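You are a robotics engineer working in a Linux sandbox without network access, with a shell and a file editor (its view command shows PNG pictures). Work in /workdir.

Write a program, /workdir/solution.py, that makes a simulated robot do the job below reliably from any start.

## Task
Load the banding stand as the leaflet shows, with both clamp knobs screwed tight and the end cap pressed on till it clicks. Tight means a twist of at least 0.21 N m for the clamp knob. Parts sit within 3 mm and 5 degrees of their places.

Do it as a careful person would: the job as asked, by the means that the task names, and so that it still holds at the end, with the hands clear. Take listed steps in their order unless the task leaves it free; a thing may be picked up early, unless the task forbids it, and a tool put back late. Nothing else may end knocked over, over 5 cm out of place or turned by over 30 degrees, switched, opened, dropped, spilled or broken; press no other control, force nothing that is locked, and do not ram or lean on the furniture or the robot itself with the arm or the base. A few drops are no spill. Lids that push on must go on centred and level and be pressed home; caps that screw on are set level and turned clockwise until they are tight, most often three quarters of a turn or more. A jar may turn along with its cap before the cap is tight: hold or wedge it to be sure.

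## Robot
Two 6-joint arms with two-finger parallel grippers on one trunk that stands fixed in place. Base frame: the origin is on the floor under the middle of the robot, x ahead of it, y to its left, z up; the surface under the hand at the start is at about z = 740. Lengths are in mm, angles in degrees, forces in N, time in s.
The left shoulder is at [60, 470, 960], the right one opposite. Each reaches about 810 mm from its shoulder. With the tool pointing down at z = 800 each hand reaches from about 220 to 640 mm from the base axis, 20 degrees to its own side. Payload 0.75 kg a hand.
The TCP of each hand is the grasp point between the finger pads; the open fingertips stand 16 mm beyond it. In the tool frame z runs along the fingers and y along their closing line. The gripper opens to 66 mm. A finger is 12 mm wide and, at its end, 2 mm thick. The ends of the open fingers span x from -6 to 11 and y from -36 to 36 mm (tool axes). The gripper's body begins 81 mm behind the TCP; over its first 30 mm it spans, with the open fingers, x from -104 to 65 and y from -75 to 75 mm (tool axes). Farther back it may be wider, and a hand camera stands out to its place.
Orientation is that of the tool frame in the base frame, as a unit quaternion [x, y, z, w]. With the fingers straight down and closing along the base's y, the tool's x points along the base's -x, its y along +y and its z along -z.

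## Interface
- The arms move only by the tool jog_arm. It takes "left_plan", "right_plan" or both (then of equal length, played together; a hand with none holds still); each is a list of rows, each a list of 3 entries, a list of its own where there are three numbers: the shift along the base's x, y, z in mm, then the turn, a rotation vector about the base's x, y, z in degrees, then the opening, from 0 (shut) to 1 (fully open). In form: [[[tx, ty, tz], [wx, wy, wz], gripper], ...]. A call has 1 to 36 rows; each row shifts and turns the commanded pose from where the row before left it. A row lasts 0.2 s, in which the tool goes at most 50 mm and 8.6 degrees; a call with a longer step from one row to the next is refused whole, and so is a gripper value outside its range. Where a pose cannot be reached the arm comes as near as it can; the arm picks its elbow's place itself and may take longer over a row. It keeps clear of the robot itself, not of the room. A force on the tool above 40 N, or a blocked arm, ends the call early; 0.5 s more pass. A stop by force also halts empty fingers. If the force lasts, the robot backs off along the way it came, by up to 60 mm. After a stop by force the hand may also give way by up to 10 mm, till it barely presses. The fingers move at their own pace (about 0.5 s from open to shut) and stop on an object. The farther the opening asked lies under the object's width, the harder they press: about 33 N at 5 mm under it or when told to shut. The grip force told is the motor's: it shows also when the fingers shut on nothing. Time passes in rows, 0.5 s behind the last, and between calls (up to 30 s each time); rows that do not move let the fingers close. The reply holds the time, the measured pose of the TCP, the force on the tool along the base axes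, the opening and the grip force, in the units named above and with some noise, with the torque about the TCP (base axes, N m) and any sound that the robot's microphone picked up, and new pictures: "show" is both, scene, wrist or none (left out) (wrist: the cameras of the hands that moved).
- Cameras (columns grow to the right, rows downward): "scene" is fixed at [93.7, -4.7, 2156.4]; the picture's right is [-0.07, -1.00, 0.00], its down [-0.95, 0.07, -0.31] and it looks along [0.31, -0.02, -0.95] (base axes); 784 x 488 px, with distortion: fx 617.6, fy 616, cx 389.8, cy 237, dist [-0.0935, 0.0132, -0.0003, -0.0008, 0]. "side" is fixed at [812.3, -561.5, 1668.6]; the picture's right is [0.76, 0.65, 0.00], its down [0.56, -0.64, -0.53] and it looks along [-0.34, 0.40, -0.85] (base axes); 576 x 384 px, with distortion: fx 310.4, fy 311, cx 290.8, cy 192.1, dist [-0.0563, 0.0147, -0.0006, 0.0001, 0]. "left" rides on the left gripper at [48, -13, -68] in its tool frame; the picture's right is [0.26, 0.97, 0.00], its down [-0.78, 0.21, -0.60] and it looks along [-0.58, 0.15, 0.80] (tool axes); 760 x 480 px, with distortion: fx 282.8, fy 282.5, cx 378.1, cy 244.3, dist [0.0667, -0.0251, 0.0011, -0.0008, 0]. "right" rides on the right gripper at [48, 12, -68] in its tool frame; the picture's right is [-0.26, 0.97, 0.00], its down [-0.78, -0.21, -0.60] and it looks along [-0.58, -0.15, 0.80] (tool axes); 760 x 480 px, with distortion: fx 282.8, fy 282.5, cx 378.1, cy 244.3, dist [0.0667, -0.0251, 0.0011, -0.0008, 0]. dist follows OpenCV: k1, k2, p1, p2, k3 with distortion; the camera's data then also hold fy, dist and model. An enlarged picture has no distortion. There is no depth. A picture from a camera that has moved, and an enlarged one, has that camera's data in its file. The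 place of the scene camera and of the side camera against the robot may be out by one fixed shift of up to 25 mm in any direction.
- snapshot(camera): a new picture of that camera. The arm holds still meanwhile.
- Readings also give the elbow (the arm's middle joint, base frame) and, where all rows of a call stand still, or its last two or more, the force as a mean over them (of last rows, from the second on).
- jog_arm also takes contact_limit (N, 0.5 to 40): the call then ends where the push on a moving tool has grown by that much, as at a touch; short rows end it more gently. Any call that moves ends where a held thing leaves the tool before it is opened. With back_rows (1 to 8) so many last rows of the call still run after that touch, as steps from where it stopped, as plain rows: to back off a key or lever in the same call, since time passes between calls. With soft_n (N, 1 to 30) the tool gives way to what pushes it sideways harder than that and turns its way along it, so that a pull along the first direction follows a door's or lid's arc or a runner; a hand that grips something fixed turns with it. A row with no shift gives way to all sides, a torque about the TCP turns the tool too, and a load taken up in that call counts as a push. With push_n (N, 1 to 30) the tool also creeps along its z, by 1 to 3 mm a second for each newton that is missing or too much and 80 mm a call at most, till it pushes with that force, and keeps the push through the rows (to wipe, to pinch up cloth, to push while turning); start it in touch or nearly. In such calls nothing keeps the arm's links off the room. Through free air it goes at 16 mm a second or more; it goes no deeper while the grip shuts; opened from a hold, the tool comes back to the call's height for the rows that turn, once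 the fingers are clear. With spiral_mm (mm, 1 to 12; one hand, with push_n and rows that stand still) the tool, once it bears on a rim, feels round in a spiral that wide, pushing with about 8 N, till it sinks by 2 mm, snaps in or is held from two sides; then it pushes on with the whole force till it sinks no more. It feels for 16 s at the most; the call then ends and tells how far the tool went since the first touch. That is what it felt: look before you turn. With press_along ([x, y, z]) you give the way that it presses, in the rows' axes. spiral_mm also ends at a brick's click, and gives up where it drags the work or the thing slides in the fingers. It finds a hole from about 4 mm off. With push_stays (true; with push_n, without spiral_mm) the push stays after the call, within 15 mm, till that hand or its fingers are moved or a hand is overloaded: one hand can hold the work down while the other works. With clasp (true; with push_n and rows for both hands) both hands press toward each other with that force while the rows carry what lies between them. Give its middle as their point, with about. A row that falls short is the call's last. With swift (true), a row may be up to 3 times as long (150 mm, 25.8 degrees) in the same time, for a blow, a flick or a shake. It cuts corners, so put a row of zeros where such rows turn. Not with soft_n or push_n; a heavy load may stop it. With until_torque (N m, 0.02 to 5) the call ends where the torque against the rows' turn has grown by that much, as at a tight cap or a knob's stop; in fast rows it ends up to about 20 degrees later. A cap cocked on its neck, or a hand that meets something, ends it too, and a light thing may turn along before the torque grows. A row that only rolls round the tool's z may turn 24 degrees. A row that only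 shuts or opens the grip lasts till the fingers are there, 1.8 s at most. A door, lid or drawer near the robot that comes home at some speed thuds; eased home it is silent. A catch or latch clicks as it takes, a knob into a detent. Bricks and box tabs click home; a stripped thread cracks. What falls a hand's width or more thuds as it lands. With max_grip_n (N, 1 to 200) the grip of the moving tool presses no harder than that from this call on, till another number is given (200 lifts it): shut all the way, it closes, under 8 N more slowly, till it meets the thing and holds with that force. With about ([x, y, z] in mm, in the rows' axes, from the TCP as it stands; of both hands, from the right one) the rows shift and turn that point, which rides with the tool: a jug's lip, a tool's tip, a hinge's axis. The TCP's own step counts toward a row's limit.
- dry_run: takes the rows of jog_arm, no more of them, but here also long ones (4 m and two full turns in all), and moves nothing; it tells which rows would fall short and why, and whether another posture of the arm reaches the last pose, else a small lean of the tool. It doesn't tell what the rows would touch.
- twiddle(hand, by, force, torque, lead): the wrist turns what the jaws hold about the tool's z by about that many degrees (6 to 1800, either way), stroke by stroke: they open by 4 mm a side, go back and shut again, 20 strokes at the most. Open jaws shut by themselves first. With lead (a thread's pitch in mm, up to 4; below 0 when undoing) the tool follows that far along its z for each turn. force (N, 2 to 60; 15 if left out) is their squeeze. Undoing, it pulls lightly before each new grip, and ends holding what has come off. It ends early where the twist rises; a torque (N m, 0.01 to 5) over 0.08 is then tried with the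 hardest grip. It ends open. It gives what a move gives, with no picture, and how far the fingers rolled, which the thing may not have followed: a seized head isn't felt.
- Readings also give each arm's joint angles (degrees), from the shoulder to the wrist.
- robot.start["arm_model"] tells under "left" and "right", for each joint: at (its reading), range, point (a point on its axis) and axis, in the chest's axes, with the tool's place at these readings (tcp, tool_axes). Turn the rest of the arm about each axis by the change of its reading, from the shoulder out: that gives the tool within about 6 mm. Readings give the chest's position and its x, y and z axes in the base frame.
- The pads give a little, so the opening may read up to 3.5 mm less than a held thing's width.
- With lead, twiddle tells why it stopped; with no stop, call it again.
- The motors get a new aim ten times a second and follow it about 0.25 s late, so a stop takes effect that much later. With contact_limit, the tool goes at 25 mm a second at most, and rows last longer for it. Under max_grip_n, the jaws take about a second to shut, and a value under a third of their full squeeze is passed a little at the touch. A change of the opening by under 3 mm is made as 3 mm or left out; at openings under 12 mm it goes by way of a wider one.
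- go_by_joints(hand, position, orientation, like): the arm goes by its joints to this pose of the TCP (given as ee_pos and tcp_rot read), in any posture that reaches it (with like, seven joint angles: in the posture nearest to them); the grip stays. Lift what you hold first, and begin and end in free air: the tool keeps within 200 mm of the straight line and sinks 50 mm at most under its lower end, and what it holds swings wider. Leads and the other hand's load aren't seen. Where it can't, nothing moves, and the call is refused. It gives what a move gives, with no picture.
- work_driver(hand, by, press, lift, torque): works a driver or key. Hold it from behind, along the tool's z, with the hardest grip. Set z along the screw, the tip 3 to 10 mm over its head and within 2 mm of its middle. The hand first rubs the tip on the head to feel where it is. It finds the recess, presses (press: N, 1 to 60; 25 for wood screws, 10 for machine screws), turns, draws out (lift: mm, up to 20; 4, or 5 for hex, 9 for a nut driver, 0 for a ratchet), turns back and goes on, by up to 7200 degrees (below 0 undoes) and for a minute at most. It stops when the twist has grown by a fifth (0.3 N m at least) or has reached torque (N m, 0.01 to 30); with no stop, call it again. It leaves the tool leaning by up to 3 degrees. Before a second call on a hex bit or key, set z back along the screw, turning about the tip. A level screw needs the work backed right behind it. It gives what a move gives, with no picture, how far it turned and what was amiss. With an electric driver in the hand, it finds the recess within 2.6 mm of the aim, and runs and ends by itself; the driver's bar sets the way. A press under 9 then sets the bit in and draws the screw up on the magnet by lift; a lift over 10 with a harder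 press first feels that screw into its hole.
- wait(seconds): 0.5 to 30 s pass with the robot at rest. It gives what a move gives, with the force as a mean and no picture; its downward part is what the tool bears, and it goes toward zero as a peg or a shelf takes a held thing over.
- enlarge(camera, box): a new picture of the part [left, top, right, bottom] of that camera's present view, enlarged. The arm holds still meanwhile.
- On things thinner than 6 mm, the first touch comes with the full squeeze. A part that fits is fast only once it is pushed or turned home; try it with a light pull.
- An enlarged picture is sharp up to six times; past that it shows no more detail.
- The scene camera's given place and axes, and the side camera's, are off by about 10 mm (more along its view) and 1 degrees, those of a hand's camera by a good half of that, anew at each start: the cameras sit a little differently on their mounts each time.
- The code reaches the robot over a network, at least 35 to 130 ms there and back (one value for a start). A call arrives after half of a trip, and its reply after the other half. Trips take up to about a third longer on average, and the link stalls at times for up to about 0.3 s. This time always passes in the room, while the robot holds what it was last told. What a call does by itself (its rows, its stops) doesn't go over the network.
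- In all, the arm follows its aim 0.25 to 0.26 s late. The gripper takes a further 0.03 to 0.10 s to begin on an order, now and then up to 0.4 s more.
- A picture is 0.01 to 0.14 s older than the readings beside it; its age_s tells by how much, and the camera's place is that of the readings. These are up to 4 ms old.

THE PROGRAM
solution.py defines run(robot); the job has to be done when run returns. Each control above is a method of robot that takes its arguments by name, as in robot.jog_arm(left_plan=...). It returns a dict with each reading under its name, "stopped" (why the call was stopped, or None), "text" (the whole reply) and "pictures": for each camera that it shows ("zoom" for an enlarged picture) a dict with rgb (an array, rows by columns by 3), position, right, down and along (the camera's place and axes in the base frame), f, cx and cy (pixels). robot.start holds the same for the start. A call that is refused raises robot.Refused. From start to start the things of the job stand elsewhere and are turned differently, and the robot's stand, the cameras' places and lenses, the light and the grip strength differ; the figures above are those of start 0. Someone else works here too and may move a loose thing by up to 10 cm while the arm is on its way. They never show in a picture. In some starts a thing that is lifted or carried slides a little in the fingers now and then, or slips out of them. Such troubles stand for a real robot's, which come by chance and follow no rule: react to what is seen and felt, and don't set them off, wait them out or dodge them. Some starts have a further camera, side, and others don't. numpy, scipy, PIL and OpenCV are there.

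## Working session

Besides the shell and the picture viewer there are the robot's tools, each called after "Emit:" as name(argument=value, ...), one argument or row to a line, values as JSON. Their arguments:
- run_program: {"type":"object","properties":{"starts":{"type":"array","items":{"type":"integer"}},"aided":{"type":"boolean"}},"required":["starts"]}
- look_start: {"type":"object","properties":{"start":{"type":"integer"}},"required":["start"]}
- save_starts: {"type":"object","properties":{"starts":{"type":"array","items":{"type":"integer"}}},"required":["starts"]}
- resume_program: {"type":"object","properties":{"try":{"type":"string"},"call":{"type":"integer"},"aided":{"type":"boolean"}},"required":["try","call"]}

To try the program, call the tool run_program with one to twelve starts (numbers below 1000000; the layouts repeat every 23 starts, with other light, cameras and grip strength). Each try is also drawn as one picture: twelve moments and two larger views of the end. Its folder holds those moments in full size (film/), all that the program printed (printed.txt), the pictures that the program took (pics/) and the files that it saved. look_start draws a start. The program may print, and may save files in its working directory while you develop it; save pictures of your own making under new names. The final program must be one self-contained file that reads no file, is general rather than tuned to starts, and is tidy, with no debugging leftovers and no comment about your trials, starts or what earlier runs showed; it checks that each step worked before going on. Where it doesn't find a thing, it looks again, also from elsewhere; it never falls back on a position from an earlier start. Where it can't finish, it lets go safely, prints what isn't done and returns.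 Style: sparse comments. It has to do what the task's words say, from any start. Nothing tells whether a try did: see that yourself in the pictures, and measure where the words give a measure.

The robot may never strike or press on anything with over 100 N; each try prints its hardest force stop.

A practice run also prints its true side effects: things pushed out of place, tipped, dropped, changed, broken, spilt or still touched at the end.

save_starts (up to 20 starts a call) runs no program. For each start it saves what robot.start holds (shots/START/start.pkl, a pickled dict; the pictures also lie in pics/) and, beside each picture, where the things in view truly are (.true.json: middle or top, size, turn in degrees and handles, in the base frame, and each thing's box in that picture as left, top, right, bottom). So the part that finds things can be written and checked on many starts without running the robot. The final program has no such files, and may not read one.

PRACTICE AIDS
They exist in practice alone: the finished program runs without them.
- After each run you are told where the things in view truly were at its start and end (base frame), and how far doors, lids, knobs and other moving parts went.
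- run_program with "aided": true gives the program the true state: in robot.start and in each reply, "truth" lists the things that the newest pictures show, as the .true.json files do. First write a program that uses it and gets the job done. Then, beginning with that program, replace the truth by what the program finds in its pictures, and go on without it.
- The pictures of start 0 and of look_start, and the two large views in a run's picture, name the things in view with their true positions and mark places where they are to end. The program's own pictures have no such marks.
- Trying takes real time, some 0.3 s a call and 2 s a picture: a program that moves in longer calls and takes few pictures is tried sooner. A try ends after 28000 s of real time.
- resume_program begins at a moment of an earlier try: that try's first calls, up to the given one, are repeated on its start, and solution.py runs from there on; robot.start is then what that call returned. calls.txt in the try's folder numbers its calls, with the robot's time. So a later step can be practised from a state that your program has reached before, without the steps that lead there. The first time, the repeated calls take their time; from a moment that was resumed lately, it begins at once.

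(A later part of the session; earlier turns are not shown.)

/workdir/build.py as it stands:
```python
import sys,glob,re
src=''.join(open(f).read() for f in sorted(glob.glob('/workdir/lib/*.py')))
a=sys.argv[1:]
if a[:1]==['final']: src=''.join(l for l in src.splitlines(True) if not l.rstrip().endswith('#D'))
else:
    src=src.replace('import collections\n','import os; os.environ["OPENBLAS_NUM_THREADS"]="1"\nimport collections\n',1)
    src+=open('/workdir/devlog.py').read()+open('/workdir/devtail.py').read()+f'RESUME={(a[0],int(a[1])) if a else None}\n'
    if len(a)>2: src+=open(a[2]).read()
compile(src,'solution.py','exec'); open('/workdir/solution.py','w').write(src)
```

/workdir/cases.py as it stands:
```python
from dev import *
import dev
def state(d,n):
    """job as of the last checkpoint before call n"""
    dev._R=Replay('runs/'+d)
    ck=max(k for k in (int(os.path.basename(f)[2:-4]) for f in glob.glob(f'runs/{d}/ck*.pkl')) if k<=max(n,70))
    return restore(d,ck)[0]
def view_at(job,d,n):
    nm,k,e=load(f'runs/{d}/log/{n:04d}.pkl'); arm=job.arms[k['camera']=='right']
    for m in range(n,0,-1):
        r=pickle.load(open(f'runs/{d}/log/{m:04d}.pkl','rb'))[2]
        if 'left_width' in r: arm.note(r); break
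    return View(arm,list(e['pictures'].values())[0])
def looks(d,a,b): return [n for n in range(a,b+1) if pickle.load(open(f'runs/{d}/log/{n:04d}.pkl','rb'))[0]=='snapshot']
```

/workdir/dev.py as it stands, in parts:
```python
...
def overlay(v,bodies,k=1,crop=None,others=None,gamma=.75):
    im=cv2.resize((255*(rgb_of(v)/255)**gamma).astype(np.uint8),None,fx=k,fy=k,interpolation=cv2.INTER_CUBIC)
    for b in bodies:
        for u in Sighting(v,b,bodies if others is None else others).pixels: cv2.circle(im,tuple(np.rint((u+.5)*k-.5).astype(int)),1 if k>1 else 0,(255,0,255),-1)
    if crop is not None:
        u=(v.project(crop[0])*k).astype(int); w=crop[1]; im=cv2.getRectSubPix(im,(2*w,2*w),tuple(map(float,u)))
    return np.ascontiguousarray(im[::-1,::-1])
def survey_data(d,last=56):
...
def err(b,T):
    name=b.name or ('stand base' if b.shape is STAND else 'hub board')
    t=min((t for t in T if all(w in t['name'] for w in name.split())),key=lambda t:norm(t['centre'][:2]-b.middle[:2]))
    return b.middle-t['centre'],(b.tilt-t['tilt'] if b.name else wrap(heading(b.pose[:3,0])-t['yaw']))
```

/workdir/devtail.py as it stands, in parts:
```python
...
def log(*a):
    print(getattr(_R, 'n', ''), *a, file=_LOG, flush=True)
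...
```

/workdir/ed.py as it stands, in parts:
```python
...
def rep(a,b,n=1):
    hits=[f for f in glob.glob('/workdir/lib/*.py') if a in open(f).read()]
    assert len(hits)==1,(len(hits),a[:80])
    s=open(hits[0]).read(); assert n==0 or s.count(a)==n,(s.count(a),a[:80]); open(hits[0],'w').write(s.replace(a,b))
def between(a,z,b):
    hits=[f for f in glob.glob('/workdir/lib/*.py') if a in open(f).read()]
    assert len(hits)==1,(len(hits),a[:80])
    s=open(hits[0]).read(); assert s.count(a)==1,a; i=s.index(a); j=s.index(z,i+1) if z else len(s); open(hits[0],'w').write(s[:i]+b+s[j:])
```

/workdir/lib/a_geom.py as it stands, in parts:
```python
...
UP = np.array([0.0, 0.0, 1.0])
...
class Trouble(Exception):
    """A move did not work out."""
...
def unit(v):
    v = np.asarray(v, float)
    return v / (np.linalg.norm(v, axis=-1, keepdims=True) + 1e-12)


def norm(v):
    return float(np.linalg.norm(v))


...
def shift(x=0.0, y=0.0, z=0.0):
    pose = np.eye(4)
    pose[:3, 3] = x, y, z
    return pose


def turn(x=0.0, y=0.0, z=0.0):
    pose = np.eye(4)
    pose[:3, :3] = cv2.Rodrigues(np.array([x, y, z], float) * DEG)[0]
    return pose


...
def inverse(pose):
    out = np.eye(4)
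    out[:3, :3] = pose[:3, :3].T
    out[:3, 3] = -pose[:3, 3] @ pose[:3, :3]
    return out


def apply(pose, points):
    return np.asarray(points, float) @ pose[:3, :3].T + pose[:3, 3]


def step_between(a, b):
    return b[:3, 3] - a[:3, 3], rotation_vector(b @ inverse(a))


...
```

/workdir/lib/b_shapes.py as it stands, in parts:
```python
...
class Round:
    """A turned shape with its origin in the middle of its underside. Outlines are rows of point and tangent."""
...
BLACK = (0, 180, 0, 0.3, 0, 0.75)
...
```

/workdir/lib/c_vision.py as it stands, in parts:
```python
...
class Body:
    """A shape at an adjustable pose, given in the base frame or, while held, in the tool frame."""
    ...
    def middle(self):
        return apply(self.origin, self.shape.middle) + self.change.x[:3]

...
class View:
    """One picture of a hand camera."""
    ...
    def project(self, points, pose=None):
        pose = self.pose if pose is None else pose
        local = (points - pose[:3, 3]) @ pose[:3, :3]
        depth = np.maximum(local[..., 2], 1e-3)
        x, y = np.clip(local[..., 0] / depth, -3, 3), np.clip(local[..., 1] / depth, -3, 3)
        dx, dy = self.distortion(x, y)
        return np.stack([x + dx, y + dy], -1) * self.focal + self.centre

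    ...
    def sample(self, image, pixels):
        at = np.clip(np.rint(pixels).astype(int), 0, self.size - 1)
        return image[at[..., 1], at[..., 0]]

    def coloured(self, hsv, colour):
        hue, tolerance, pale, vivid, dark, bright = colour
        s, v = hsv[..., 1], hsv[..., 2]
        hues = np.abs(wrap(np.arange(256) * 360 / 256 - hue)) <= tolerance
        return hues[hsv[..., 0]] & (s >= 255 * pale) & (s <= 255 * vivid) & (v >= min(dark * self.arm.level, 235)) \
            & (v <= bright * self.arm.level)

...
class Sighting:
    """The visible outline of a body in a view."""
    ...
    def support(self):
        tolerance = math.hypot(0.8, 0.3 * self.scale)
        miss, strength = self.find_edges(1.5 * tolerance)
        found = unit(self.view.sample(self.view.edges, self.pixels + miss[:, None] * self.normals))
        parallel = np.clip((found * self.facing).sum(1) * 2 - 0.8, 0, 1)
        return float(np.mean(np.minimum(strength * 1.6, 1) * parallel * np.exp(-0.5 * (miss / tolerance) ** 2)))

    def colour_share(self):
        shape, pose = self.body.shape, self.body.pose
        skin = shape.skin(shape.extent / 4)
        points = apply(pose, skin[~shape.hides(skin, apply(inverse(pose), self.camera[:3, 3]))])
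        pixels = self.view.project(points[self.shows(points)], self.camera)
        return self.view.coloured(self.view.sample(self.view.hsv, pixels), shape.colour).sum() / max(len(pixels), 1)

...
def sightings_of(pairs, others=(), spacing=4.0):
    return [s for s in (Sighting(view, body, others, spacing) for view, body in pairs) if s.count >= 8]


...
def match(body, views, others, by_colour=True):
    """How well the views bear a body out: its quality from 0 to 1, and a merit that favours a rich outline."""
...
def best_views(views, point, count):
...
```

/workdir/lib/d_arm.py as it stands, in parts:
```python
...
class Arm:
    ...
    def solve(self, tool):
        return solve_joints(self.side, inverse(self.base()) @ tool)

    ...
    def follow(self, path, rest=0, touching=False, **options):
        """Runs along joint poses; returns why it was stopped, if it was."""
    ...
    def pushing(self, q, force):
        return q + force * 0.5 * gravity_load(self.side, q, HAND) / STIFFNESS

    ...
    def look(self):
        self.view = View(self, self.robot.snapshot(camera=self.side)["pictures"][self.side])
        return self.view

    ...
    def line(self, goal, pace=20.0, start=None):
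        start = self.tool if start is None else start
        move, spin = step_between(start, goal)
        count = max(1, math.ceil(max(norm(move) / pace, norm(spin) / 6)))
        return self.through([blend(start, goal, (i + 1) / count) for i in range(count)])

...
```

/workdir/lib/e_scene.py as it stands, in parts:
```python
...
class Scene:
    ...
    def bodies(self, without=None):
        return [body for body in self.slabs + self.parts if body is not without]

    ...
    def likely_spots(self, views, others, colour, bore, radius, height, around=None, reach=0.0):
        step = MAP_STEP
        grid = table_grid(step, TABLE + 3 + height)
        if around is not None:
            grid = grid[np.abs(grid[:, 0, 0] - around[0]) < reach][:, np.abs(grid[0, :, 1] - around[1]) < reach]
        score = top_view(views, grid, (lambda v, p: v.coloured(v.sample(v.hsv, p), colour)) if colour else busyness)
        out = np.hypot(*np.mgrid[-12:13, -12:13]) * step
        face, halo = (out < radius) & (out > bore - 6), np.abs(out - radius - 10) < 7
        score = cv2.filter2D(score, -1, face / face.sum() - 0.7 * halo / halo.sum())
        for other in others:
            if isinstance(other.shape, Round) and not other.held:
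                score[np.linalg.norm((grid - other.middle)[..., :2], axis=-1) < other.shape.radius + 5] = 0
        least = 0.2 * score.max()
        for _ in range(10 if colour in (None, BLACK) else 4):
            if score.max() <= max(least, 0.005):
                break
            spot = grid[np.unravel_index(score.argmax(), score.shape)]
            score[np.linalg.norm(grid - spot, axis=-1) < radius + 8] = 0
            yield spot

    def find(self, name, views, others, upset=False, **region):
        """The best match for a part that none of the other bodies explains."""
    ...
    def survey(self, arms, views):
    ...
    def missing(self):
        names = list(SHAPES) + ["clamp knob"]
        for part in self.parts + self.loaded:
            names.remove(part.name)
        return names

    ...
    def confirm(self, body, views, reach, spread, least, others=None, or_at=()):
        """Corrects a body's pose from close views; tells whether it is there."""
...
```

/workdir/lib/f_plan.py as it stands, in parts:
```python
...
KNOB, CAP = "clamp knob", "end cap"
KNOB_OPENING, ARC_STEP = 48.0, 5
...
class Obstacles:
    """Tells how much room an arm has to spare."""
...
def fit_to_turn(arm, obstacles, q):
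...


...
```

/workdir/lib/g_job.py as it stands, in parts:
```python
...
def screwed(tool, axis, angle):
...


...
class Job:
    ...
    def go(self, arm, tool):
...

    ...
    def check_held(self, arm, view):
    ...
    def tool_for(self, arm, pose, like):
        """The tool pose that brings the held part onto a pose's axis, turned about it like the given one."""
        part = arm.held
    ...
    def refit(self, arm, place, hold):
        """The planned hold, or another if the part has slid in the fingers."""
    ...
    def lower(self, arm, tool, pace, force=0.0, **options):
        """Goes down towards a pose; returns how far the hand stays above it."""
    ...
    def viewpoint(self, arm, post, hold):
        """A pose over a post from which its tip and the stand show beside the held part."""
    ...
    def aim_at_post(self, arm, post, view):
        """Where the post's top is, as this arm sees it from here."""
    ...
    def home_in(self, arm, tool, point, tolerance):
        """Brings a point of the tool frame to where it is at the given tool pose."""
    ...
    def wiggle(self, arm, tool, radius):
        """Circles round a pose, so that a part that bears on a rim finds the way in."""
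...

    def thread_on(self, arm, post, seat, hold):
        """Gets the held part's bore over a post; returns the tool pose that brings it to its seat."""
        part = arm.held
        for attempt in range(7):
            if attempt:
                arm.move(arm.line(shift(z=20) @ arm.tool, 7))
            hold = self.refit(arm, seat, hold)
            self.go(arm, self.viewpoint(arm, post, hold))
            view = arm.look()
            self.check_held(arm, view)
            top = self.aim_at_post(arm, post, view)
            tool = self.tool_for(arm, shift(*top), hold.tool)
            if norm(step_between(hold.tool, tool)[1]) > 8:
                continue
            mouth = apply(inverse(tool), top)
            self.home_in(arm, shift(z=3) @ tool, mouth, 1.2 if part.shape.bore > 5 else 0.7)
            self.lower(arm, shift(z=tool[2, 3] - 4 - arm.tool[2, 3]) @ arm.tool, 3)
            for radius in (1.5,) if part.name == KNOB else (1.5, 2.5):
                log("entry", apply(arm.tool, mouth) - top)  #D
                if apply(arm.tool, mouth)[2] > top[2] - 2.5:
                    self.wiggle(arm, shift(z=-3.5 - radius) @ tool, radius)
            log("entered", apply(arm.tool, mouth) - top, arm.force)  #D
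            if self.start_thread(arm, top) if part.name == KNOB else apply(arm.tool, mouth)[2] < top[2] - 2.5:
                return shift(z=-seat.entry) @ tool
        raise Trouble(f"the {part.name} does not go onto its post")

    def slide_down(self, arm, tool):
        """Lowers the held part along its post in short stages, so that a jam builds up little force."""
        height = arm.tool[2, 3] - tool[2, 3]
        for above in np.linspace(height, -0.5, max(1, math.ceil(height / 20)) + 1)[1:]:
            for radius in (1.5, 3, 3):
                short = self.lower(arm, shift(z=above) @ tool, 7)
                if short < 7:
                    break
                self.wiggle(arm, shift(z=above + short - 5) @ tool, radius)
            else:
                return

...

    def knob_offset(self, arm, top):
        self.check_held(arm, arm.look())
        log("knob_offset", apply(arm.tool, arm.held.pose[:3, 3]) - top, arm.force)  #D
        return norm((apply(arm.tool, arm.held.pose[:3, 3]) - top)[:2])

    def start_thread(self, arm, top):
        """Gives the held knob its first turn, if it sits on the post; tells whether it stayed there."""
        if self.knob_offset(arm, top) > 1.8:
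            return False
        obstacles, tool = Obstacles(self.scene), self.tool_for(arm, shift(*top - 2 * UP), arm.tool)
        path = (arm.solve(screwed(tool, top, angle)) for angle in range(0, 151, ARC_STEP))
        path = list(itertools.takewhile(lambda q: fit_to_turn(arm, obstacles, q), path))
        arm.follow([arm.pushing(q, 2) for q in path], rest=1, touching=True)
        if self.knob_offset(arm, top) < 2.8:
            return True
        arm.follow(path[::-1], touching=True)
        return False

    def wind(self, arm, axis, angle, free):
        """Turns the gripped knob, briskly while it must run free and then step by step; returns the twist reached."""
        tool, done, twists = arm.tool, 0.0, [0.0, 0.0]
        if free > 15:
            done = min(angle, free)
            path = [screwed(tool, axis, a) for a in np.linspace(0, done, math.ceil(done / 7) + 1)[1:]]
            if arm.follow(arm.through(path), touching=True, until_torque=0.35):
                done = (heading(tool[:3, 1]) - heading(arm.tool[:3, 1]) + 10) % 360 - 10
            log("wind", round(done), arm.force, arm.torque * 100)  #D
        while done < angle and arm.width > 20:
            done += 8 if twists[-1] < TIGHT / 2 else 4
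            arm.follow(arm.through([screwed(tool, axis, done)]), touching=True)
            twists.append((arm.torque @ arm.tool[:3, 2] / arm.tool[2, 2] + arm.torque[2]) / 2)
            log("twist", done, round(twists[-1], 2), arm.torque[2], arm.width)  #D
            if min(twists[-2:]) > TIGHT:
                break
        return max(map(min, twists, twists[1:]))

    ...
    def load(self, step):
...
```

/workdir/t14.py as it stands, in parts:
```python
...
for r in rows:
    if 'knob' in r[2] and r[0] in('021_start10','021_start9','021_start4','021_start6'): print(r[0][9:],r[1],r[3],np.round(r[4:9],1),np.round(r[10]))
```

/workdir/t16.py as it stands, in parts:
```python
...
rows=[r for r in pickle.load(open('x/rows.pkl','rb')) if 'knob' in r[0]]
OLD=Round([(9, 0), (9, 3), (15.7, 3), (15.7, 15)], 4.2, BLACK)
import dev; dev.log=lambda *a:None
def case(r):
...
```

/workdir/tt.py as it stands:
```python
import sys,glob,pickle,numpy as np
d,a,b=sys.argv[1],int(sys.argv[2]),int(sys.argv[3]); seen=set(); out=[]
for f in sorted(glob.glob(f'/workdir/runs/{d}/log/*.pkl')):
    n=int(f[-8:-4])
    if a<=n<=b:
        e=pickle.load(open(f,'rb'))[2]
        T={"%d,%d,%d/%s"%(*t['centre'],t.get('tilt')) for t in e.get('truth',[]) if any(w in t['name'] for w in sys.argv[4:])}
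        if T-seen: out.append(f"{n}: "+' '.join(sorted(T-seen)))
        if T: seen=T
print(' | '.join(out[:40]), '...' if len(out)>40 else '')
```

View /workdir/v/a.png

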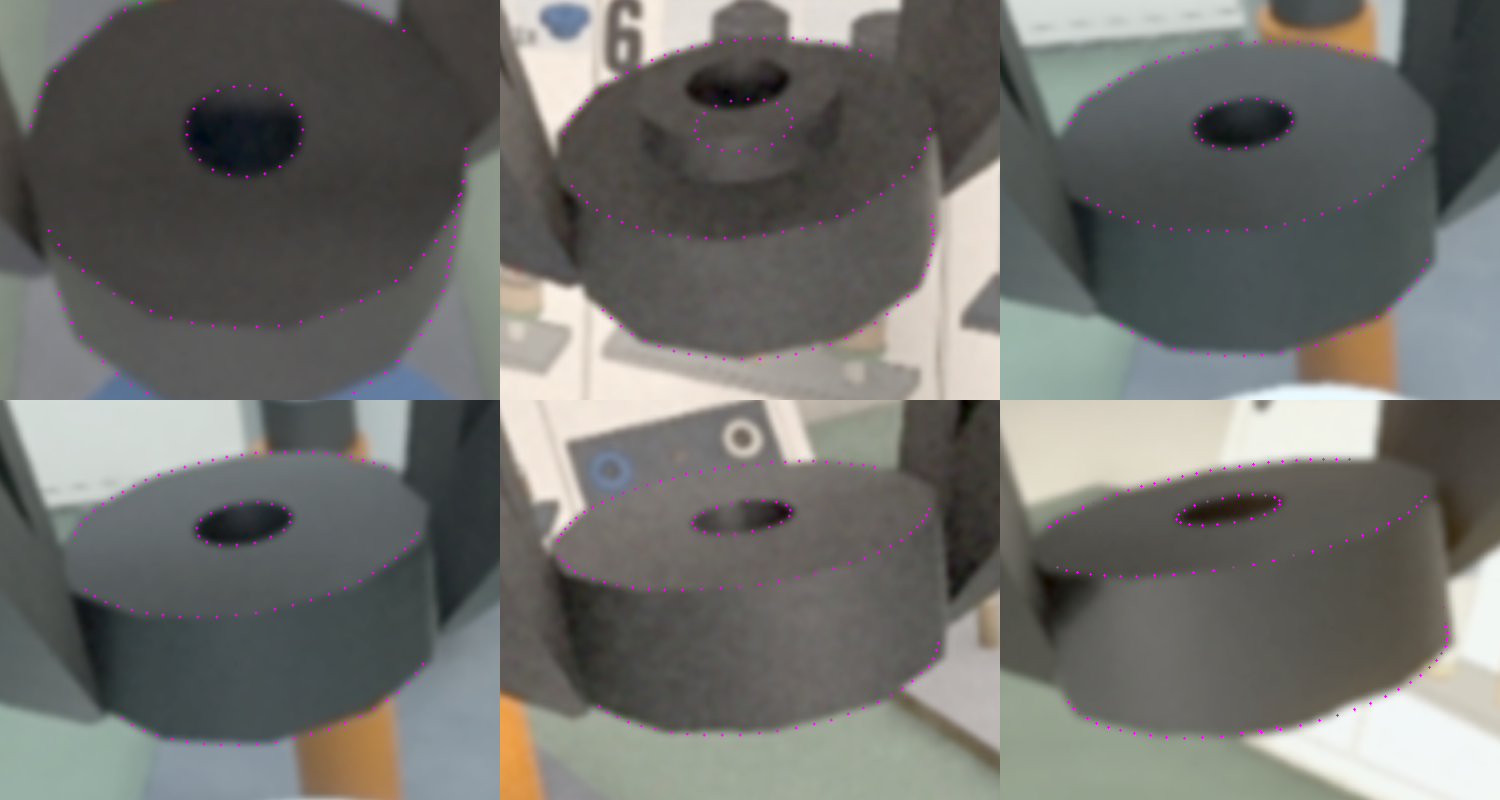

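```bash
cd /workdir && cat > t17.py <<'EOF'
from t16 import *
res={}
for r in rows:
    job,v,p,T=case(r); out=unit(-T[:2,0])
    for R,z,bore in itertools.product((15.7,15.85),(3,3.5,4,4.5),(4.2,)):
        S=Round([(9, 0), (9, z), (R, z), (R, 15)], bore, BLACK); p2=Body(S,p.pose,name=KNOB,held=True)
        for i in range(2): job.scene.confirm(p2,[v],7,(3,.6,3,1.5,6,1.5),.3)
        dlt=T[:3,:3]@(p.middle-p2.middle)
        res.setdefault((R,z,bore),[]).append((r[5]+dlt[:2]@out,r[6]+dlt[:2]@[-out[1],out[0]],dlt[2],match(p2,[v],[],False).quality,p2.middle[1],r[4]))
for k,A in res.items():
    A=np.array(A); print(k,A.mean(0)[:5],A.std(0)[:2],np.polyfit(A[:,5],A[:,0],1))
EOF
python t17.py
```

```text
(15.7, 3, 4.2) [-2.09  0.22  0.03  0.78 -0.24] [0.94 0.59] [-0.06 -0.55]
(15.7, 3.5, 4.2) [-1.19  0.13 -0.43  0.82 -0.14] [0.7  0.53] [-0.03 -0.42]
(15.7, 4, 4.2) [-0.26  0.02 -0.9   0.84 -0.03] [0.69 0.5 ] [ 0.   -0.34]
(15.7, 4.5, 4.2) [ 0.6  -0.08 -1.36  0.8   0.07] [0.82 0.49] [ 0.02 -0.01]
(15.85, 3, 4.2) [-2.6   0.29  0.35  0.8  -0.31] [0.95 0.64] [-0.06 -0.94]
(15.85, 3.5, 4.2) [-1.64  0.19 -0.13  0.84 -0.2 ] [0.69 0.56] [-0.03 -0.92]
(15.85, 4, 4.2) [-0.71  0.07 -0.61  0.84 -0.09] [0.7  0.51] [ 0.   -0.77]
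(15.85, 4.5, 4.2) [ 0.09 -0.02 -1.05  0.8   0.01] [0.86 0.49] [ 0.01 -0.15]
```

```bash
cd /workdir && cat lib/f_plan.py; python - <<'EOF'
import pickle
for n in (443,444,445,446):
    e=pickle.load(open(f'/workdir/runs/021_start9/log/{n:04d}.pkl','rb'))[2]
    if 'right_ee_pos' in e: print(n,e['right_ee_pos'],e['right_contact_force'])
EOF
```

```text
# ---------------------------------------------------------------- planning

# width between the pads, height of the lowest fingertip corner over the part's underside, length in touch
Grip = collections.namedtuple("Grip", "width low length")
GRIPS = {
    "brake disc": Grip(44, 1.3, 6), "keeper disc": Grip(58, 1.3, 6),
    "yellow hub": Grip(36.6, 10.5, 10), "green hub": Grip(36.6, 12, 17), "blue hub": Grip(58, 10, 14),
    "film reel": Grip(56, 70, 25), "paper roll": Grip(56, 7, 22),
    "guide roller": Grip(22, 74, 25), "spacer sleeve": Grip(22, 7, 22),
    "clamp knob": Grip(31.4, 3.5, 11), "end cap": Grip(18, 2.5, 9),
}
HAND_BOXES = np.array([[[-36, -75, -97], [32, 75, -81]], [[-42, -45, -200], [42, 45, -97]],
                       [[36, -28, -100], [66, 28, -62]], [[-104, -23, -135], [-30, 23, -99]]], float)
CARRIAGE = box((-24, 24), (0, 32), (-85, -62))
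JAW_PLANES = [planes_of(piece) for piece in (FINGER, KNUCKLE, CARRIAGE)]
HAND_CORNERS = np.vstack([box(*limits.T) for limits in HAND_BOXES])
LEANS = 0, 10, 18, 25, 31, 37, 43
KNOB, CAP = "clamp knob", "end cap"
KNOB_OPENING, ARC_STEP = 48.0, 5
Hold = collections.namedtuple("Hold", "cost tool opening")
Transfer = collections.namedtuple("Transfer", "cost arm source target goal")


def grasp_pose(name, lean):
    """The tool in the part's frame, leaning so far from the part's axis."""
    grip, height = GRIPS[name], SHAPES[name].height
    pad = np.array([3.15 + 5.15 * math.sin(2 * lean * DEG), 0, 16 - grip.length / 6 - 4 * (60 < abs(lean) < 120)])
    tool = turn(y=180 - lean) @ shift(*-pad)
    tips = apply(tool, FINGER[:2])[:, 2]
    if abs(lean) <= 60:
        return shift(z=grip.low - tips.min()) @ tool
    return shift(z=height / 2 if abs(lean) < 120 else height - 2 - tips.max()) @ tool


def distance_to_segment(points, a, b):
    along = np.clip((points - a) @ (b - a) / ((b - a) @ (b - a)), 0, 1)
    return np.linalg.norm(points - a - along[:, None] * (b - a), axis=1)


class Obstacles:
    """Tells how much room an arm has to spare."""

    def __init__(self, scene, without=None):
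        self.scene = scene
        self.points = np.vstack([apply(body.pose, body.shape.skin(5.0)) for body in scene.bodies(without) if not body.held])
        self.leaflet = max([scene.stand.middle[0] + 170] + [p.middle[0] + 45 for p in scene.parts if not p.held])

    @staticmethod
    def hand_room(local, width):
        jaw = np.stack([local[:, 0], np.abs(local[:, 1]) - width / 2, local[:, 2]], 1)
        jaw = jaw[(np.abs(jaw - [0, 15, -35]) < [55, 45, 80]).all(1)]
        rooms = [(jaw @ planes[:, :3].T + planes[:, 3]).max(1).min(initial=30) - need
                 for planes, need in zip(JAW_PLANES, (1.5, 3, 4))]
        local = local[local[:, 2] < -30]
        outside = np.maximum(HAND_BOXES[:, :1] - local, local - HAND_BOXES[:, 1:]).clip(0)
        return min(*rooms, math.sqrt((outside ** 2).sum(-1).min(initial=1200)) - 5)

    def room(self, arm, q, width, held=None):
        elbow, wrist, tool = arm.base() @ arm_frames(arm.side, q)
        points = self.points[np.abs(self.points[:, :2] - (tool[:2, 3] + wrist[:2, 3]) / 2).max(1) < 260]
        rooms = [self.hand_room(apply(inverse(tool), points), width),
                 distance_to_segment(points[::3], wrist[:3, 3], elbow[:3, 3]).min(initial=99) - 58]
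        corners = apply(tool, HAND_CORNERS)
        tips = apply(tool, np.vstack([(np.vstack([FINGER, KNUCKLE]) + [0, width / 2, 0]) * [1, s, 1] for s in (-1, 1)]))
        rooms += [(corners[:, 2] - self.scene.ground(corners)).min() - 5,
                  20 * ((tips[:, 2] - self.scene.ground(tips)).min() - 0.2),
                  (self.leaflet + 0.15 * (corners[:, 2] - TABLE) - corners[:, 0])[corners[:, 2] < TABLE + 290].min(initial=99),
                  corners[corners[:, 2] < TABLE + 200, 0].min(initial=999) - 200]
        if held:
            local, shape = apply(inverse(tool @ held.pose), points), held.shape
            rooms.append(np.maximum(np.hypot(local[:, 0], local[:, 1]) - shape.radius,
                                    np.abs(local[:, 2] - shape.height / 2) - shape.height / 2).min(initial=99) - 2)
            rim = apply(tool @ held.pose, np.vstack([ring(r, z, 20)[:, :3] for r, z in shape.profile]))
            rooms.append((rim[:, 2] - self.scene.ground(rim)).min() - 2)
        return min(rooms)

    def route(self, arm, goal):
        """A joint path to the goal, over the things in between."""
        start, width, options = arm.q, max(arm.width, arm.opening), []
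        first, last = (self.room(arm, q, width, arm.held) for q in (start, goal))
        for height in TABLE + np.array([0, 70, 110, 150, 190, 230, 270, 320]):
            stops = [start, arm.raised(start, height), arm.raised(goal, height), goal]
            path = [q for a, b in zip(stops, stops[1:]) if np.abs(a - b).max() > 0.01 for q in swing(a, b)] or [goal]
            fine = np.array([(a + b) / 2 if half else b for a, b in zip([start] + path, path) for half in (1, 0)])
            spare = math.inf
            for i, q in enumerate(fine):
                need = min(16, first - 2 + 3 * i, last - 2 + 3 * (len(fine) - 1 - i))
                spare = min(spare, self.room(arm, q, width, arm.held) - need)
                if spare < -12:
                    break
            if spare >= 0:
                return path
            options.append((spare, path))
        spare, path = max(options, key=lambda option: option[0])
        if spare < -12:
            raise Trouble("no free way for the arm")
        return path


def posture_cost(q):
    return (max(0, 55 - q[2]) / 14) ** 2 + (max(0, 28 - q[4]) / 10) ** 2 + (q[3] / 80) ** 2 + (q[5] / 140) ** 4


def approach_poses(tool, part):
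    """Where the hand stops on its way to a grasp: for a first look, and just clear of the part."""
    axis = part.pose[:3, 2] * np.sign(part.pose[2, 2])
    axis = axis if axis[2] > 0.6 else unit(UP - tool[2, 1] * tool[:3, 1])
    top = max((apply(part.pose, ring(r, z, 20)[:, :3]) @ axis).max() for r, z in part.shape.profile)
    near = shift(*axis * (top - (apply(tool, FINGER[:2]) @ axis).min() + 3)) @ tool @ shift(z=-8)
    return [shift(z=10) @ near @ shift(z=-55), near]


def best_hold(arm, obstacles, tools, passage, widths):
    """The tool pose whose passage suits the arm best and leaves the most room."""
    rated, best = [], None
    for tool in tools:
        if tool[2, 2] > -0.55 or not within_limits(arm.solve(tool)):
            continue
        path = [arm.solve(pose) for pose in passage(tool)]
        if all(within_limits(q) for q in path) and np.abs(np.diff(path, axis=0)).max() < 45:
            lean = angle_between(tool[:3, 2], -UP)
            cost = max(map(posture_cost, path)) + ((lean - 15) / 28) ** 2 + (tool[2, 1] / 0.2) ** 2 + 2 * max(0, tool[2, 0])
            rated.append((cost, tool, path))
    for cost, tool, path in sorted(rated, key=lambda item: item[0]):
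        for rank, width in enumerate(widths):
            if best and cost + 0.7 * rank >= best.cost:
                break
            room = math.inf
            for q in path[::-1]:
                room = min(room, obstacles.room(arm, q, width))
                if room < 0:
                    break
            else:
                total = cost + 0.7 * rank + 3 * math.exp(-room / 3)
                if not best or total < best.cost:
                    best = Hold(total, tool, width)
    return best


def subdivided(poses, pace):
    out = poses[:1]
    for a, b in zip(poses, poses[1:]):
        count = max(1, math.ceil(norm(b[:3, 3] - a[:3, 3]) / pace))
        out += [shift(*(b - a)[:3, 3] * (i + 1) / count) @ a for i in range(count)]
    return out


class Place:
    """Where a part rests or is to rest; on a post, entry is the height it must come down from."""

    def __init__(self, name, pose, entry=None):
        self.part, self.entry, self.holds = Body(SHAPES[name], pose, FLAT, name), entry, {}

    def passage(self, tool):
        if self.entry is None:
            return subdivided(approach_poses(tool, self.part) + [tool], 30)
        above = shift(z=self.entry + 16) @ tool
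        return subdivided([shift(z=8) @ above @ shift(z=-18), above, tool], 30)

    def hold_with(self, arm, obstacles, grasp):
        width, pose, shape = GRIPS[self.part.name].width, self.part.pose, self.part.shape
        grasps = [grasp] + [shape.flip @ grasp] * shape.reversible
        widths = sorted({min(width + spare, FULL_OPENING) for spare in (14, 7)}, reverse=True)
        tools = [pose @ turn(z=yaw) @ grasp for grasp in grasps for yaw in range(0, 360, 10)]
        if abs(self.part.tilt - 90) < 80:
            tips = np.array([apply(tool, box(FINGER[:2, 0], (-width / 2 - 7, width / 2 + 7), [16])) for tool in tools])
            lifts = (obstacles.scene.ground(tips) + 1.2 - tips[..., 2]).max(1).clip(0, 2.5)
            tools = [shift(z=lift) @ tool for lift, tool in zip(lifts, tools)]
        return best_hold(arm, obstacles, tools, self.passage, widths)

    def hold(self, arm, obstacles, lean):
        if (arm, lean) not in self.holds:
            self.holds[arm, lean] = self.hold_with(arm, obstacles, grasp_pose(self.part.name, lean))
        return self.holds[arm, lean]


def turning_arc(arm, obstacles, point, lean):
    """The longest clockwise run of tool poses, by whole facets, round a knob whose underside is at the point."""
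    grasp, run, best, last = grasp_pose(KNOB, lean), [], [], None
    tools = [shift(*point) @ turn(z=-yaw) @ grasp for yaw in range(0, 360, ARC_STEP)]
    postures = [arm.solve(tool) for tool in tools]
    free = [fit_to_turn(arm, obstacles, q) for q in postures]
    for tool, q, fit in 2 * list(zip(tools, postures, free)):
        if not fit or run and np.abs(q - last).max() > 2.4 * ARC_STEP:
            run = []
        if fit:
            run, last = run + [tool], q
        best = max(best, run, key=len)
    spare = (len(best) - 1) % (30 // ARC_STEP)
    return best[spare // 2:len(best) - (spare + 1) // 2]


def fit_to_turn(arm, obstacles, q):
    return within_limits(q) and q[2] > 36 and q[4] > 18 and obstacles.room(arm, q, KNOB_OPENING) > 1


def plan_transfer(scene, arms, part, start, seat):
    """The first pick-and-place of the cheapest way to the seat, by way of the table where need be."""
    obstacles, shape = Obstacles(scene, part), part.shape
    upright = part.tilt < 50
    leans = list(LEANS)
    if not upright:
        leans += [49, 55, 70, 90, 110, 131, 137, -37, -43, -49, -55, -131, -137]
    skin = shape.skin(4.0)
    leans = [lean for lean in leans
             if Obstacles.hand_room(apply(inverse(grasp_pose(part.name, lean)), skin), GRIPS[part.name].width + 7) > -0.5]

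    @functools.cache
    def transfer(a, b):
        options = []
        for arm, lean in itertools.product(arms, leans):
            ends = [a, b] if b is not seat else [b, a]
            if all(end.hold(arm, obstacles, lean) for end in ends):
                source, target = a.hold(arm, obstacles, lean), b.hold(arm, obstacles, lean)
                options.append(Transfer(source.cost + target.cost + 2, arm, source, target, b))
        return min(options, key=lambda option: option.cost, default=None)

    def cheapest(chains):
        rated = [(sum(transfer(*leg).cost for leg in zip(chain, chain[1:])), transfer(*chain[:2]))
                 for chain in chains if all(transfer(*leg) for leg in zip(chain, chain[1:]))]
        return min(rated, key=lambda item: item[0], default=(math.inf, None))

    def spots_near(*wishes):
        spots = scene.free_spots(part)
        return spots[sorted({np.linalg.norm(spots[:, :2] - wish, axis=1).argmin() for wish in wishes if len(spots)})]

    chains = [[start, seat]]
    if cheapest(chains)[0] > 7:
        side = np.sign(part.middle[1])
        stands = [Place(part.name, shift(*spot)) for spot in spots_near((340, 0), (300, 70), (300, -70), (370, 300 * side))]
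        chains += [[start, stand, seat] for stand in stands]
        if cheapest(chains)[0] > 16:
            stops = list(stands)
            if not upright and shape.height > 0.9 * shape.radius:
                stops += [Place(part.name, shift(*spot + shape.radius * UP) @ turn(z=yaw) @ turn(y=90) @ shift(*-shape.middle))
                          for spot in spots_near((380, 230 * side)) for yaw in range(0, 180 if shape.reversible else 360, 30)]
            chains += [[start, stop, stand, seat] for stop in stops for stand in stands if stop is not stand]
            chains += [[start, stop, seat] for stop in stops]
    cost, first = cheapest(chains)
    if first is None:
        raise Trouble(f"no way to grasp the {part.name}")
    log("plan", part.name, first.arm.side, round(cost, 1), "direct" if first.goal is seat else first.goal.part.middle, "tilt", round(part.tilt), *[(round(float(h.cost), 1), round(angle_between(h.tool[:3, 2], -UP)), first.arm.solve(h.tool).round().astype(int).tolist()) for h in (first.source, first.target)])  #D
    return first


444 [594.4, -214.6, 851.4] [12.3, 5.8, -15.3]
445 [589.7, -225.6, 852.0] [3.6, 1.9, -4.8]
446 [590.4, -226.3, 893.7] [1.5, 0.4, -2.1]
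```

```bash
cd /workdir && cat > x/e101.py <<'EOF'
from ed import *
rep('Round([(9, 0), (9, 3), (15.7, 3), (15.7, 15)], 4.2, BLACK)', 'Round([(9, 0), (9, 4), (15.7, 4), (15.7, 15)], 4.2, BLACK)')
between('    def thread_on(self', '    def slide_down(', '''    def comes_off(self, arm):
        """Lifts the held part from a post with a light pull; tells whether it follows."""
        start = arm.q
        for _ in range(2):
            goal = shift(z=10) @ arm.tool
            arm.follow(arm.line(goal, 5), touching=True)
            log("pull", goal[2, 3] - arm.tool[2, 3], arm.force)  #D
            if goal[2, 3] - arm.tool[2, 3] > 4.5:
                arm.follow([start], touching=True)
                return False
        return True

    def thread_on(self, arm, post, seat, hold):
        """Gets the held part's bore over a post; returns the tool pose that brings it to its seat."""
        part = arm.held
        for attempt in range(7):
            hold = self.refit(arm, seat, hold)
            self.go(arm, self.viewpoint(arm, post, hold))
            view = arm.look()
            self.check_held(arm, view)
            top = self.aim_at_post(arm, post, view)
            tool = self.tool_for(arm, shift(*top), hold.tool)
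            if norm(step_between(hold.tool, tool)[1]) > 8:
                continue
            mouth = apply(inverse(tool), top)
            self.home_in(arm, shift(z=3) @ tool, mouth, 1.2 if part.shape.bore > 5 else 0.7)
            depth, radii = (3, [2] * (attempt > 1)) if part.name == KNOB else (4, [1.5, 2.5])
            self.lower(arm, shift(z=tool[2, 3] - depth - arm.tool[2, 3]) @ arm.tool, 3)
            for radius in radii:
                log("entry", apply(arm.tool, mouth) - top)  #D
                if apply(arm.tool, mouth)[2] > top[2] - 2.5:
                    self.wiggle(arm, shift(z=0.5 - depth - radius) @ tool, radius)
            log("entered", apply(arm.tool, mouth) - top, arm.force)  #D
            if part.name == KNOB:
                self.start_thread(arm, top)
            if part.name != KNOB and apply(arm.tool, mouth)[2] < top[2] - 2.5 or not self.comes_off(arm):
                return shift(z=-seat.entry) @ tool
        raise Trouble(f"the {part.name} does not go onto its post")

''')
between('    def knob_offset(self', '    def wind(', '''    def start_thread(self, arm, top):
        """Gives the held knob its first turn, if it sits on the post."""
        self.check_held(arm, arm.look())
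        obstacles, tool = Obstacles(self.scene), self.tool_for(arm, shift(*top - 1.2 * UP), arm.tool)
        move, spin = step_between(arm.tool, tool)
        log("knob_offset", apply(arm.tool, arm.held.pose[:3, 3]) - top, arm.force)  #D
        if norm(move) < 4.5 and norm(spin) < 8:
            path = (arm.solve(screwed(tool, top, angle)) for angle in range(0, 151, ARC_STEP))
            path = itertools.takewhile(lambda q: fit_to_turn(arm, obstacles, q), path)
            arm.follow([arm.pushing(q, 2) for q in path], rest=1, touching=True)
            log("turned", step_between(tool, arm.tool)[1], arm.force)  #D

''')
EOF
cat ed.py; PYTHONPATH=. python x/e101.py && grep -n "def slide_down\|def wind\|def thread_on\|def start_thread" lib/g_job.py; python tt.py 021_start10 1 450 blue; python - <<'EOF'
from cases import *
import dev; dev.log=lambda *a:None
d='021_start10'; job=state(d,374); job.scene.parts=[p for p in job.scene.parts if p.name!='blue hub']
ns=looks(d,383,388); vs=[view_at(job,d,n) for n in ns]
f=job.scene.find('blue hub',vs,job.scene.bodies(),True,around=np.array([378,35,752.]),reach=40); print(f.quality,f.body.middle)
for v in vs: s=Sighting(v,f.body,job.scene.bodies()); print(s.support(),s.colour_share(),s.share, v.sample(v.hsv,v.project(f.body.middle+[12,12,12])))
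cv2.imwrite('v/a.png',np.hstack([overlay(v,[f.body],2,(f.body.middle,200)) for v in vs])[...,::-1])
EOF
grep -n "^BLUE\|BLUE =\|BLUE," lib/*.py | head -5; grep -n -A12 "def coloured" lib/c_vision.py
```

```text
import glob
def rep(a,b,n=1):
    hits=[f for f in glob.glob('/workdir/lib/*.py') if a in open(f).read()]
    assert len(hits)==1,(len(hits),a[:80])
    s=open(hits[0]).read(); assert n==0 or s.count(a)==n,(s.count(a),a[:80]); open(hits[0],'w').write(s.replace(a,b))
def between(a,z,b):
    hits=[f for f in glob.glob('/workdir/lib/*.py') if a in open(f).read()]
    assert len(hits)==1,(len(hits),a[:80])
    s=open(hits[0]).read(); assert s.count(a)==1,a; i=s.index(a); j=s.index(z,i+1) if z else len(s); open(hits[0],'w').write(s[:i]+b+s[j:])
390:    def thread_on(self, arm, post, seat, hold):
417:    def slide_down(self, arm, tool):
467:    def start_thread(self, arm, top):
479:    def wind(self, arm, axis, angle, free):
1: 480,190,760/0 | 361: 481,190,792/0 | 363: 326,3,779/0 | 365: 326,5,758/0 | 366: 327,4,752/0 | 373: 379,36,752/0 | 448: 380,36,752/0 | 449: 381,37,783/1 
0.3689084712687208 [377.95  35.57 752.48]
0.7431896258909109 0.043478260869565216 1.0 [156 114 125]
0.7948327657503439 0.0 1.0 [156 100 188]
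0.7877863460021521 0.3333333333333333 1.0 [155 131 167]
lib/b_shapes.py:137:BLUE = (216, 14, 0.45, 1, 0.45, 9)
110:    def coloured(self, hsv, colour):
111-        hue, tolerance, pale, vivid, dark, bright = colour
112-        s, v = hsv[..., 1], hsv[..., 2]
113-        hues = np.abs(wrap(np.arange(256) * 360 / 256 - hue)) <= tolerance
114-        return hues[hsv[..., 0]] & (s >= 255 * pale) & (s <= 255 * vivid) & (v >= min(dark * self.arm.level, 235)) \
115-            & (v <= bright * self.arm.level)
116-
117-    @functools.cached_property
118-    def clear_area(self):
119-        mask = np.ones(self.size[::-1], np.uint8)
120-        for piece in self.fingers.pieces:
121-            shares = np.linspace(0, 1, 12)[:, None, None, None]
122-            points = (piece[:, None] * shares + piece * (1 - shares)).reshape(-1, 3)
```

View /workdir/v/a.png

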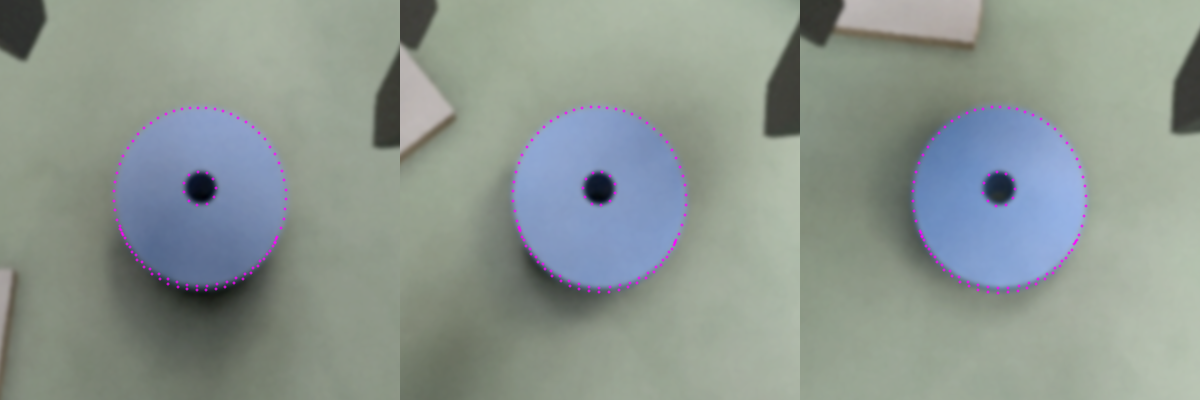

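```bash
cd /workdir && sed -n 130,158p lib/b_shapes.py; cat > t18.py <<'EOF'
from cases import *
import dev; dev.log=lambda *a:None
res={}
for dd in sorted(glob.glob('runs/021*')+glob.glob('runs/019*')):
    d=dd[5:]; job=state(d,90 if d in('021_start10','021_start8','019_start8') else 60); B=job.scene.bodies()
    vs=[view_at(job,d,n) for n in looks(d,3,56)]
    for p in job.scene.parts:
        c=p.shape.colour
        if not c or c==BLACK: continue
        near=best_views(vs,p.middle,5); S=sightings_of([(v,p) for v in near],B); w=[s.share for s in S]
        if not S: continue
        a=np.average([s.colour_share() for s in S],weights=w)
        p.shape.colour=(c[0],c[1],c[2]*.7,*c[3:]); b=np.average([s.colour_share() for s in S],weights=w); p.shape.colour=c
        res.setdefault(p.name,[]).append((a,b))
for k,A in res.items(): A=np.array(A); print(k,np.sort(A[:,0])[[0,1,2,7]],np.sort(A[:,1])[[0,1,2,7]])
EOF
python t18.py
```

```text
# hue, hue tolerance, saturation range, brightness range relative to the table
RED = (0, 12, 0.5, 1, 0.45, 9)
ORANGE = (24, 9, 0.62, 1, 0.5, 9)
TAN = (31, 10, 0.33, 0.62, 0.45, 9)
YELLOW = (45, 9, 0.48, 1, 0.6, 9)
GREEN = (133, 22, 0.45, 1, 0.3, 9)
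BLUE = (216, 14, 0.45, 1, 0.45, 9)
WHITE = (0, 180, 0, 0.22, 1.3, 9)
PALE = (0, 180, 0, 0.22, 1.1, 9)
CARDBOARD = (33, 16, 0.25, 0.8, 0, 9)
BLACK = (0, 180, 0, 0.3, 0, 0.75)

STAND = Slab((300, 110, 14), [(threaded_post(131.5), -100, 0), (Round([(4, 0), (4, 106.7), (2.7, 108)]), 0, 0),
                              (threaded_post(83.5), 100, 0)], bevel=1.5)
BOARDS = [Slab((260, 180, 8), [(Round([(3.5, 0), (3.5, 18)]), x, 45)]) for x in (-90, 90)]
SHAPES = {
    "brake disc": tube(22, 8, 5.5, RED),
    "yellow hub": hub(24, YELLOW),
    "blue hub": Round([(15.3, 0), (18.3, 3), (18.3, 16), (29, 16), (29, 24)], 5.5, BLUE),
    "green hub": hub(32, GREEN),
    "guide roller": tube(11, 100, 4.5, ORANGE),
    "film reel": tube(28, 100, 19, PALE, [22.5]),
    "paper roll": tube(28, 30, 19, TAN),
    "keeper disc": tube(29, 8, 5.5, WHITE),
    "clamp knob": Round([(9, 0), (9, 4), (15.7, 4), (15.7, 15)], 4.2, BLACK),
    "end cap": Dome([(9, 0), (9, 12), (5, 15)], 4.2, BLACK),
    "spacer sleeve": tube(11, 30, 5.5, None),
}
brake disc [0.65 0.67 0.7  0.79] [0.84 0.85 0.91 0.96]
yellow hub [0.71 0.9  0.92 0.96] [0.73 0.93 0.98 0.99]
blue hub [0.5  0.56 0.59 0.66] [0.8  0.8  0.81 0.87]
green hub [0.46 0.47 0.48 0.76] [0.71 0.82 0.83 0.94]
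guide roller [0.44 0.6  0.63 0.72] [0.67 0.77 0.77 0.93]
film reel [0.42 0.48 0.49 0.62] [0.42 0.48 0.49 0.62]
paper roll [0.69 0.75 0.82 0.86] [0.71 0.87 0.87 0.92]
keeper disc [0.68 0.71 0.72 0.75] [0.68 0.71 0.72 0.75]
```

```bash
cd /workdir && cat > x/e102.py <<'EOF'
from ed import *
rep('def coloured(self, hsv, colour):', 'def coloured(self, hsv, colour, fade=1.0):')
rep('''        return hues[hsv[..., 0]] & (s >= 255 * pale) & (s <= 255 * vivid) & (v >= min(dark * self.arm.level, 235)) \\
            & (v <= bright * self.arm.level)
''','''        return hues[hsv[..., 0]] & (s >= 255 * pale * fade) & (s <= 255 * vivid) \\
            & (v >= min(dark * self.arm.level, 235)) & (v <= bright * self.arm.level)

    def likeness(self, pixels, colour):
        """1 where the colour shows, less where a sheen fades it."""
        hsv = self.sample(self.hsv, pixels)
        return 0.4 * self.coloured(hsv, colour) + 0.6 * self.coloured(hsv, colour, 0.7)
''')
rep('return self.view.coloured(self.view.sample(self.view.hsv, pixels), shape.colour).sum()', 'return self.view.likeness(pixels, shape.colour).sum()')
rep('(lambda v, p: v.coloured(v.sample(v.hsv, p), colour)) if colour else busyness', 'functools.partial(View.likeness, colour=colour) if colour else busyness')
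EOF
PYTHONPATH=. python x/e102.py; cat t2.py | head -30
```

```text
from dev import *
ims=[]
for d in sys.argv[2:]:
    t0=time.time(); arms,views,T=survey_data(d); S=Scene(); S.survey(arms,views)
    P=np.array([b.middle for b in S.bodies()]); Q=P-np.array([err(b,T)[0] for b in S.bodies()])
    f=lambda x:shift(x[0],x[1])@turn(z=x[2]); r=least_squares(lambda x:(apply(f(x),Q)-P)[:,:2].ravel(),np.zeros(3),loss='soft_l1',f_scale=.5)
    for t in T: t['centre']=apply(f(r.x),t['centre'])
    print(d[-7:],'%.0fs'%(time.time()-t0),'slack',np.round(np.sum([(v.slack.x/v.slack.spread)**2 for v in views])),'q',np.array([b.quality for b in S.parts]))
    for b in S.bodies():
        e,a=err(b,T)
        if norm(e[:2])>2.2 or abs(a)>2.5 or (b.name and abs(e[2])>1.6):
            print('   BAD',b.name,e,round(a,1)); p=b.middle-e
            ims+=[overlay(v,S.bodies(),1,(p,90)) for v in best_views(views,p,5)]+[overlay(v,S.bodies(),1,(b.middle,90)) for v in best_views(views,b.middle,1)]
            ims+=[0*ims[0]]*(-len(ims)%6)
if ims: mont(ims[:36],6,sys.argv[1])
```

```bash
cd /workdir && cat > t2.py <<'EOF'
from dev import *
import dev; dev.log=lambda *a:None
for d in sorted(sum([glob.glob(f'runs/{a}*') for a in sys.argv[1:]],[])):
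    t0=time.time(); arms,views,T=survey_data(d); S=Scene(); S.survey(arms,views)
    P=np.array([b.middle for b in S.bodies()]); Q=P-np.array([err(b,T)[0] for b in S.bodies()])
    f=lambda x:shift(x[0],x[1])@turn(z=x[2]); r=least_squares(lambda x:(apply(f(x),Q)-P)[:,:2].ravel(),np.zeros(3),loss='soft_l1',f_scale=.5)
    for t in T: t['centre']=apply(f(r.x),t['centre'])
    qs=sorted((round(match(b,best_views(views,b.middle,5),S.bodies(b)).quality,2),b.name) for b in S.parts)
    print(d[5:],S.missing(),' '.join(f'{n} {q}' for q,n in qs[:2]))
    for b in S.bodies():
        e,a=err(b,T)
        if norm(e[:2])>2.2 or abs(a)>3.5 or (b.name and abs(e[2])>2): print('   BAD',b.name,e,round(a,1))
EOF
(python t2.py 019 > x/o1.txt 2>&1 &) ; python t2.py 021 > x/o2.txt 2>&1; sleep 45; cat x/o1.txt x/o2.txt
```

```text
019_start0 [] spacer sleeve 0.48 green hub 0.72
019_start1 [] spacer sleeve 0.75 film reel 0.76
   BAD  [-0.36  0.87 -5.16] 180.0
019_start2 [] spacer sleeve 0.62 clamp knob 0.79
019_start3 [] paper roll 0.7 spacer sleeve 0.7
019_start5 [] film reel 0.66 spacer sleeve 0.66
019_start6 [] spacer sleeve 0.75 clamp knob 0.77
019_start7 [] spacer sleeve 0.66 clamp knob 0.75
   BAD  [-0.39  0.36 -5.2 ] -179.4
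019_start8 ['clamp knob'] spacer sleeve 0.49 green hub 0.77
   BAD  [-0.16  1.39 -5.19] 179.8
   BAD spacer sleeve [ 0.21 -1.81  0.48] -4.0
021_start1 [] spacer sleeve 0.75 clamp knob 0.76
   BAD  [-0.4   0.92 -5.17] 180.0
021_start10 [] spacer sleeve 0.51 paper roll 0.63
   BAD paper roll [ 1.01 -2.   -1.54] -1.0
021_start11 [] spacer sleeve 0.73 green hub 0.8
021_start4 [] spacer sleeve 0.71 film reel 0.77
021_start6 [] clamp knob 0.75 spacer sleeve 0.75
021_start8 ['clamp knob'] spacer sleeve 0.53 green hub 0.78
   BAD  [-0.16  1.41 -5.21] 179.8
   BAD spacer sleeve [ 0.11 -1.73  0.54] -3.7
021_start9 ['spacer sleeve'] clamp knob 0.75 clamp knob 0.79
```

```bash
cd /workdir && python build.py && df -h . | tail -1
```

```text
/dev/vda        252G  6.0G   76G   8% /
```

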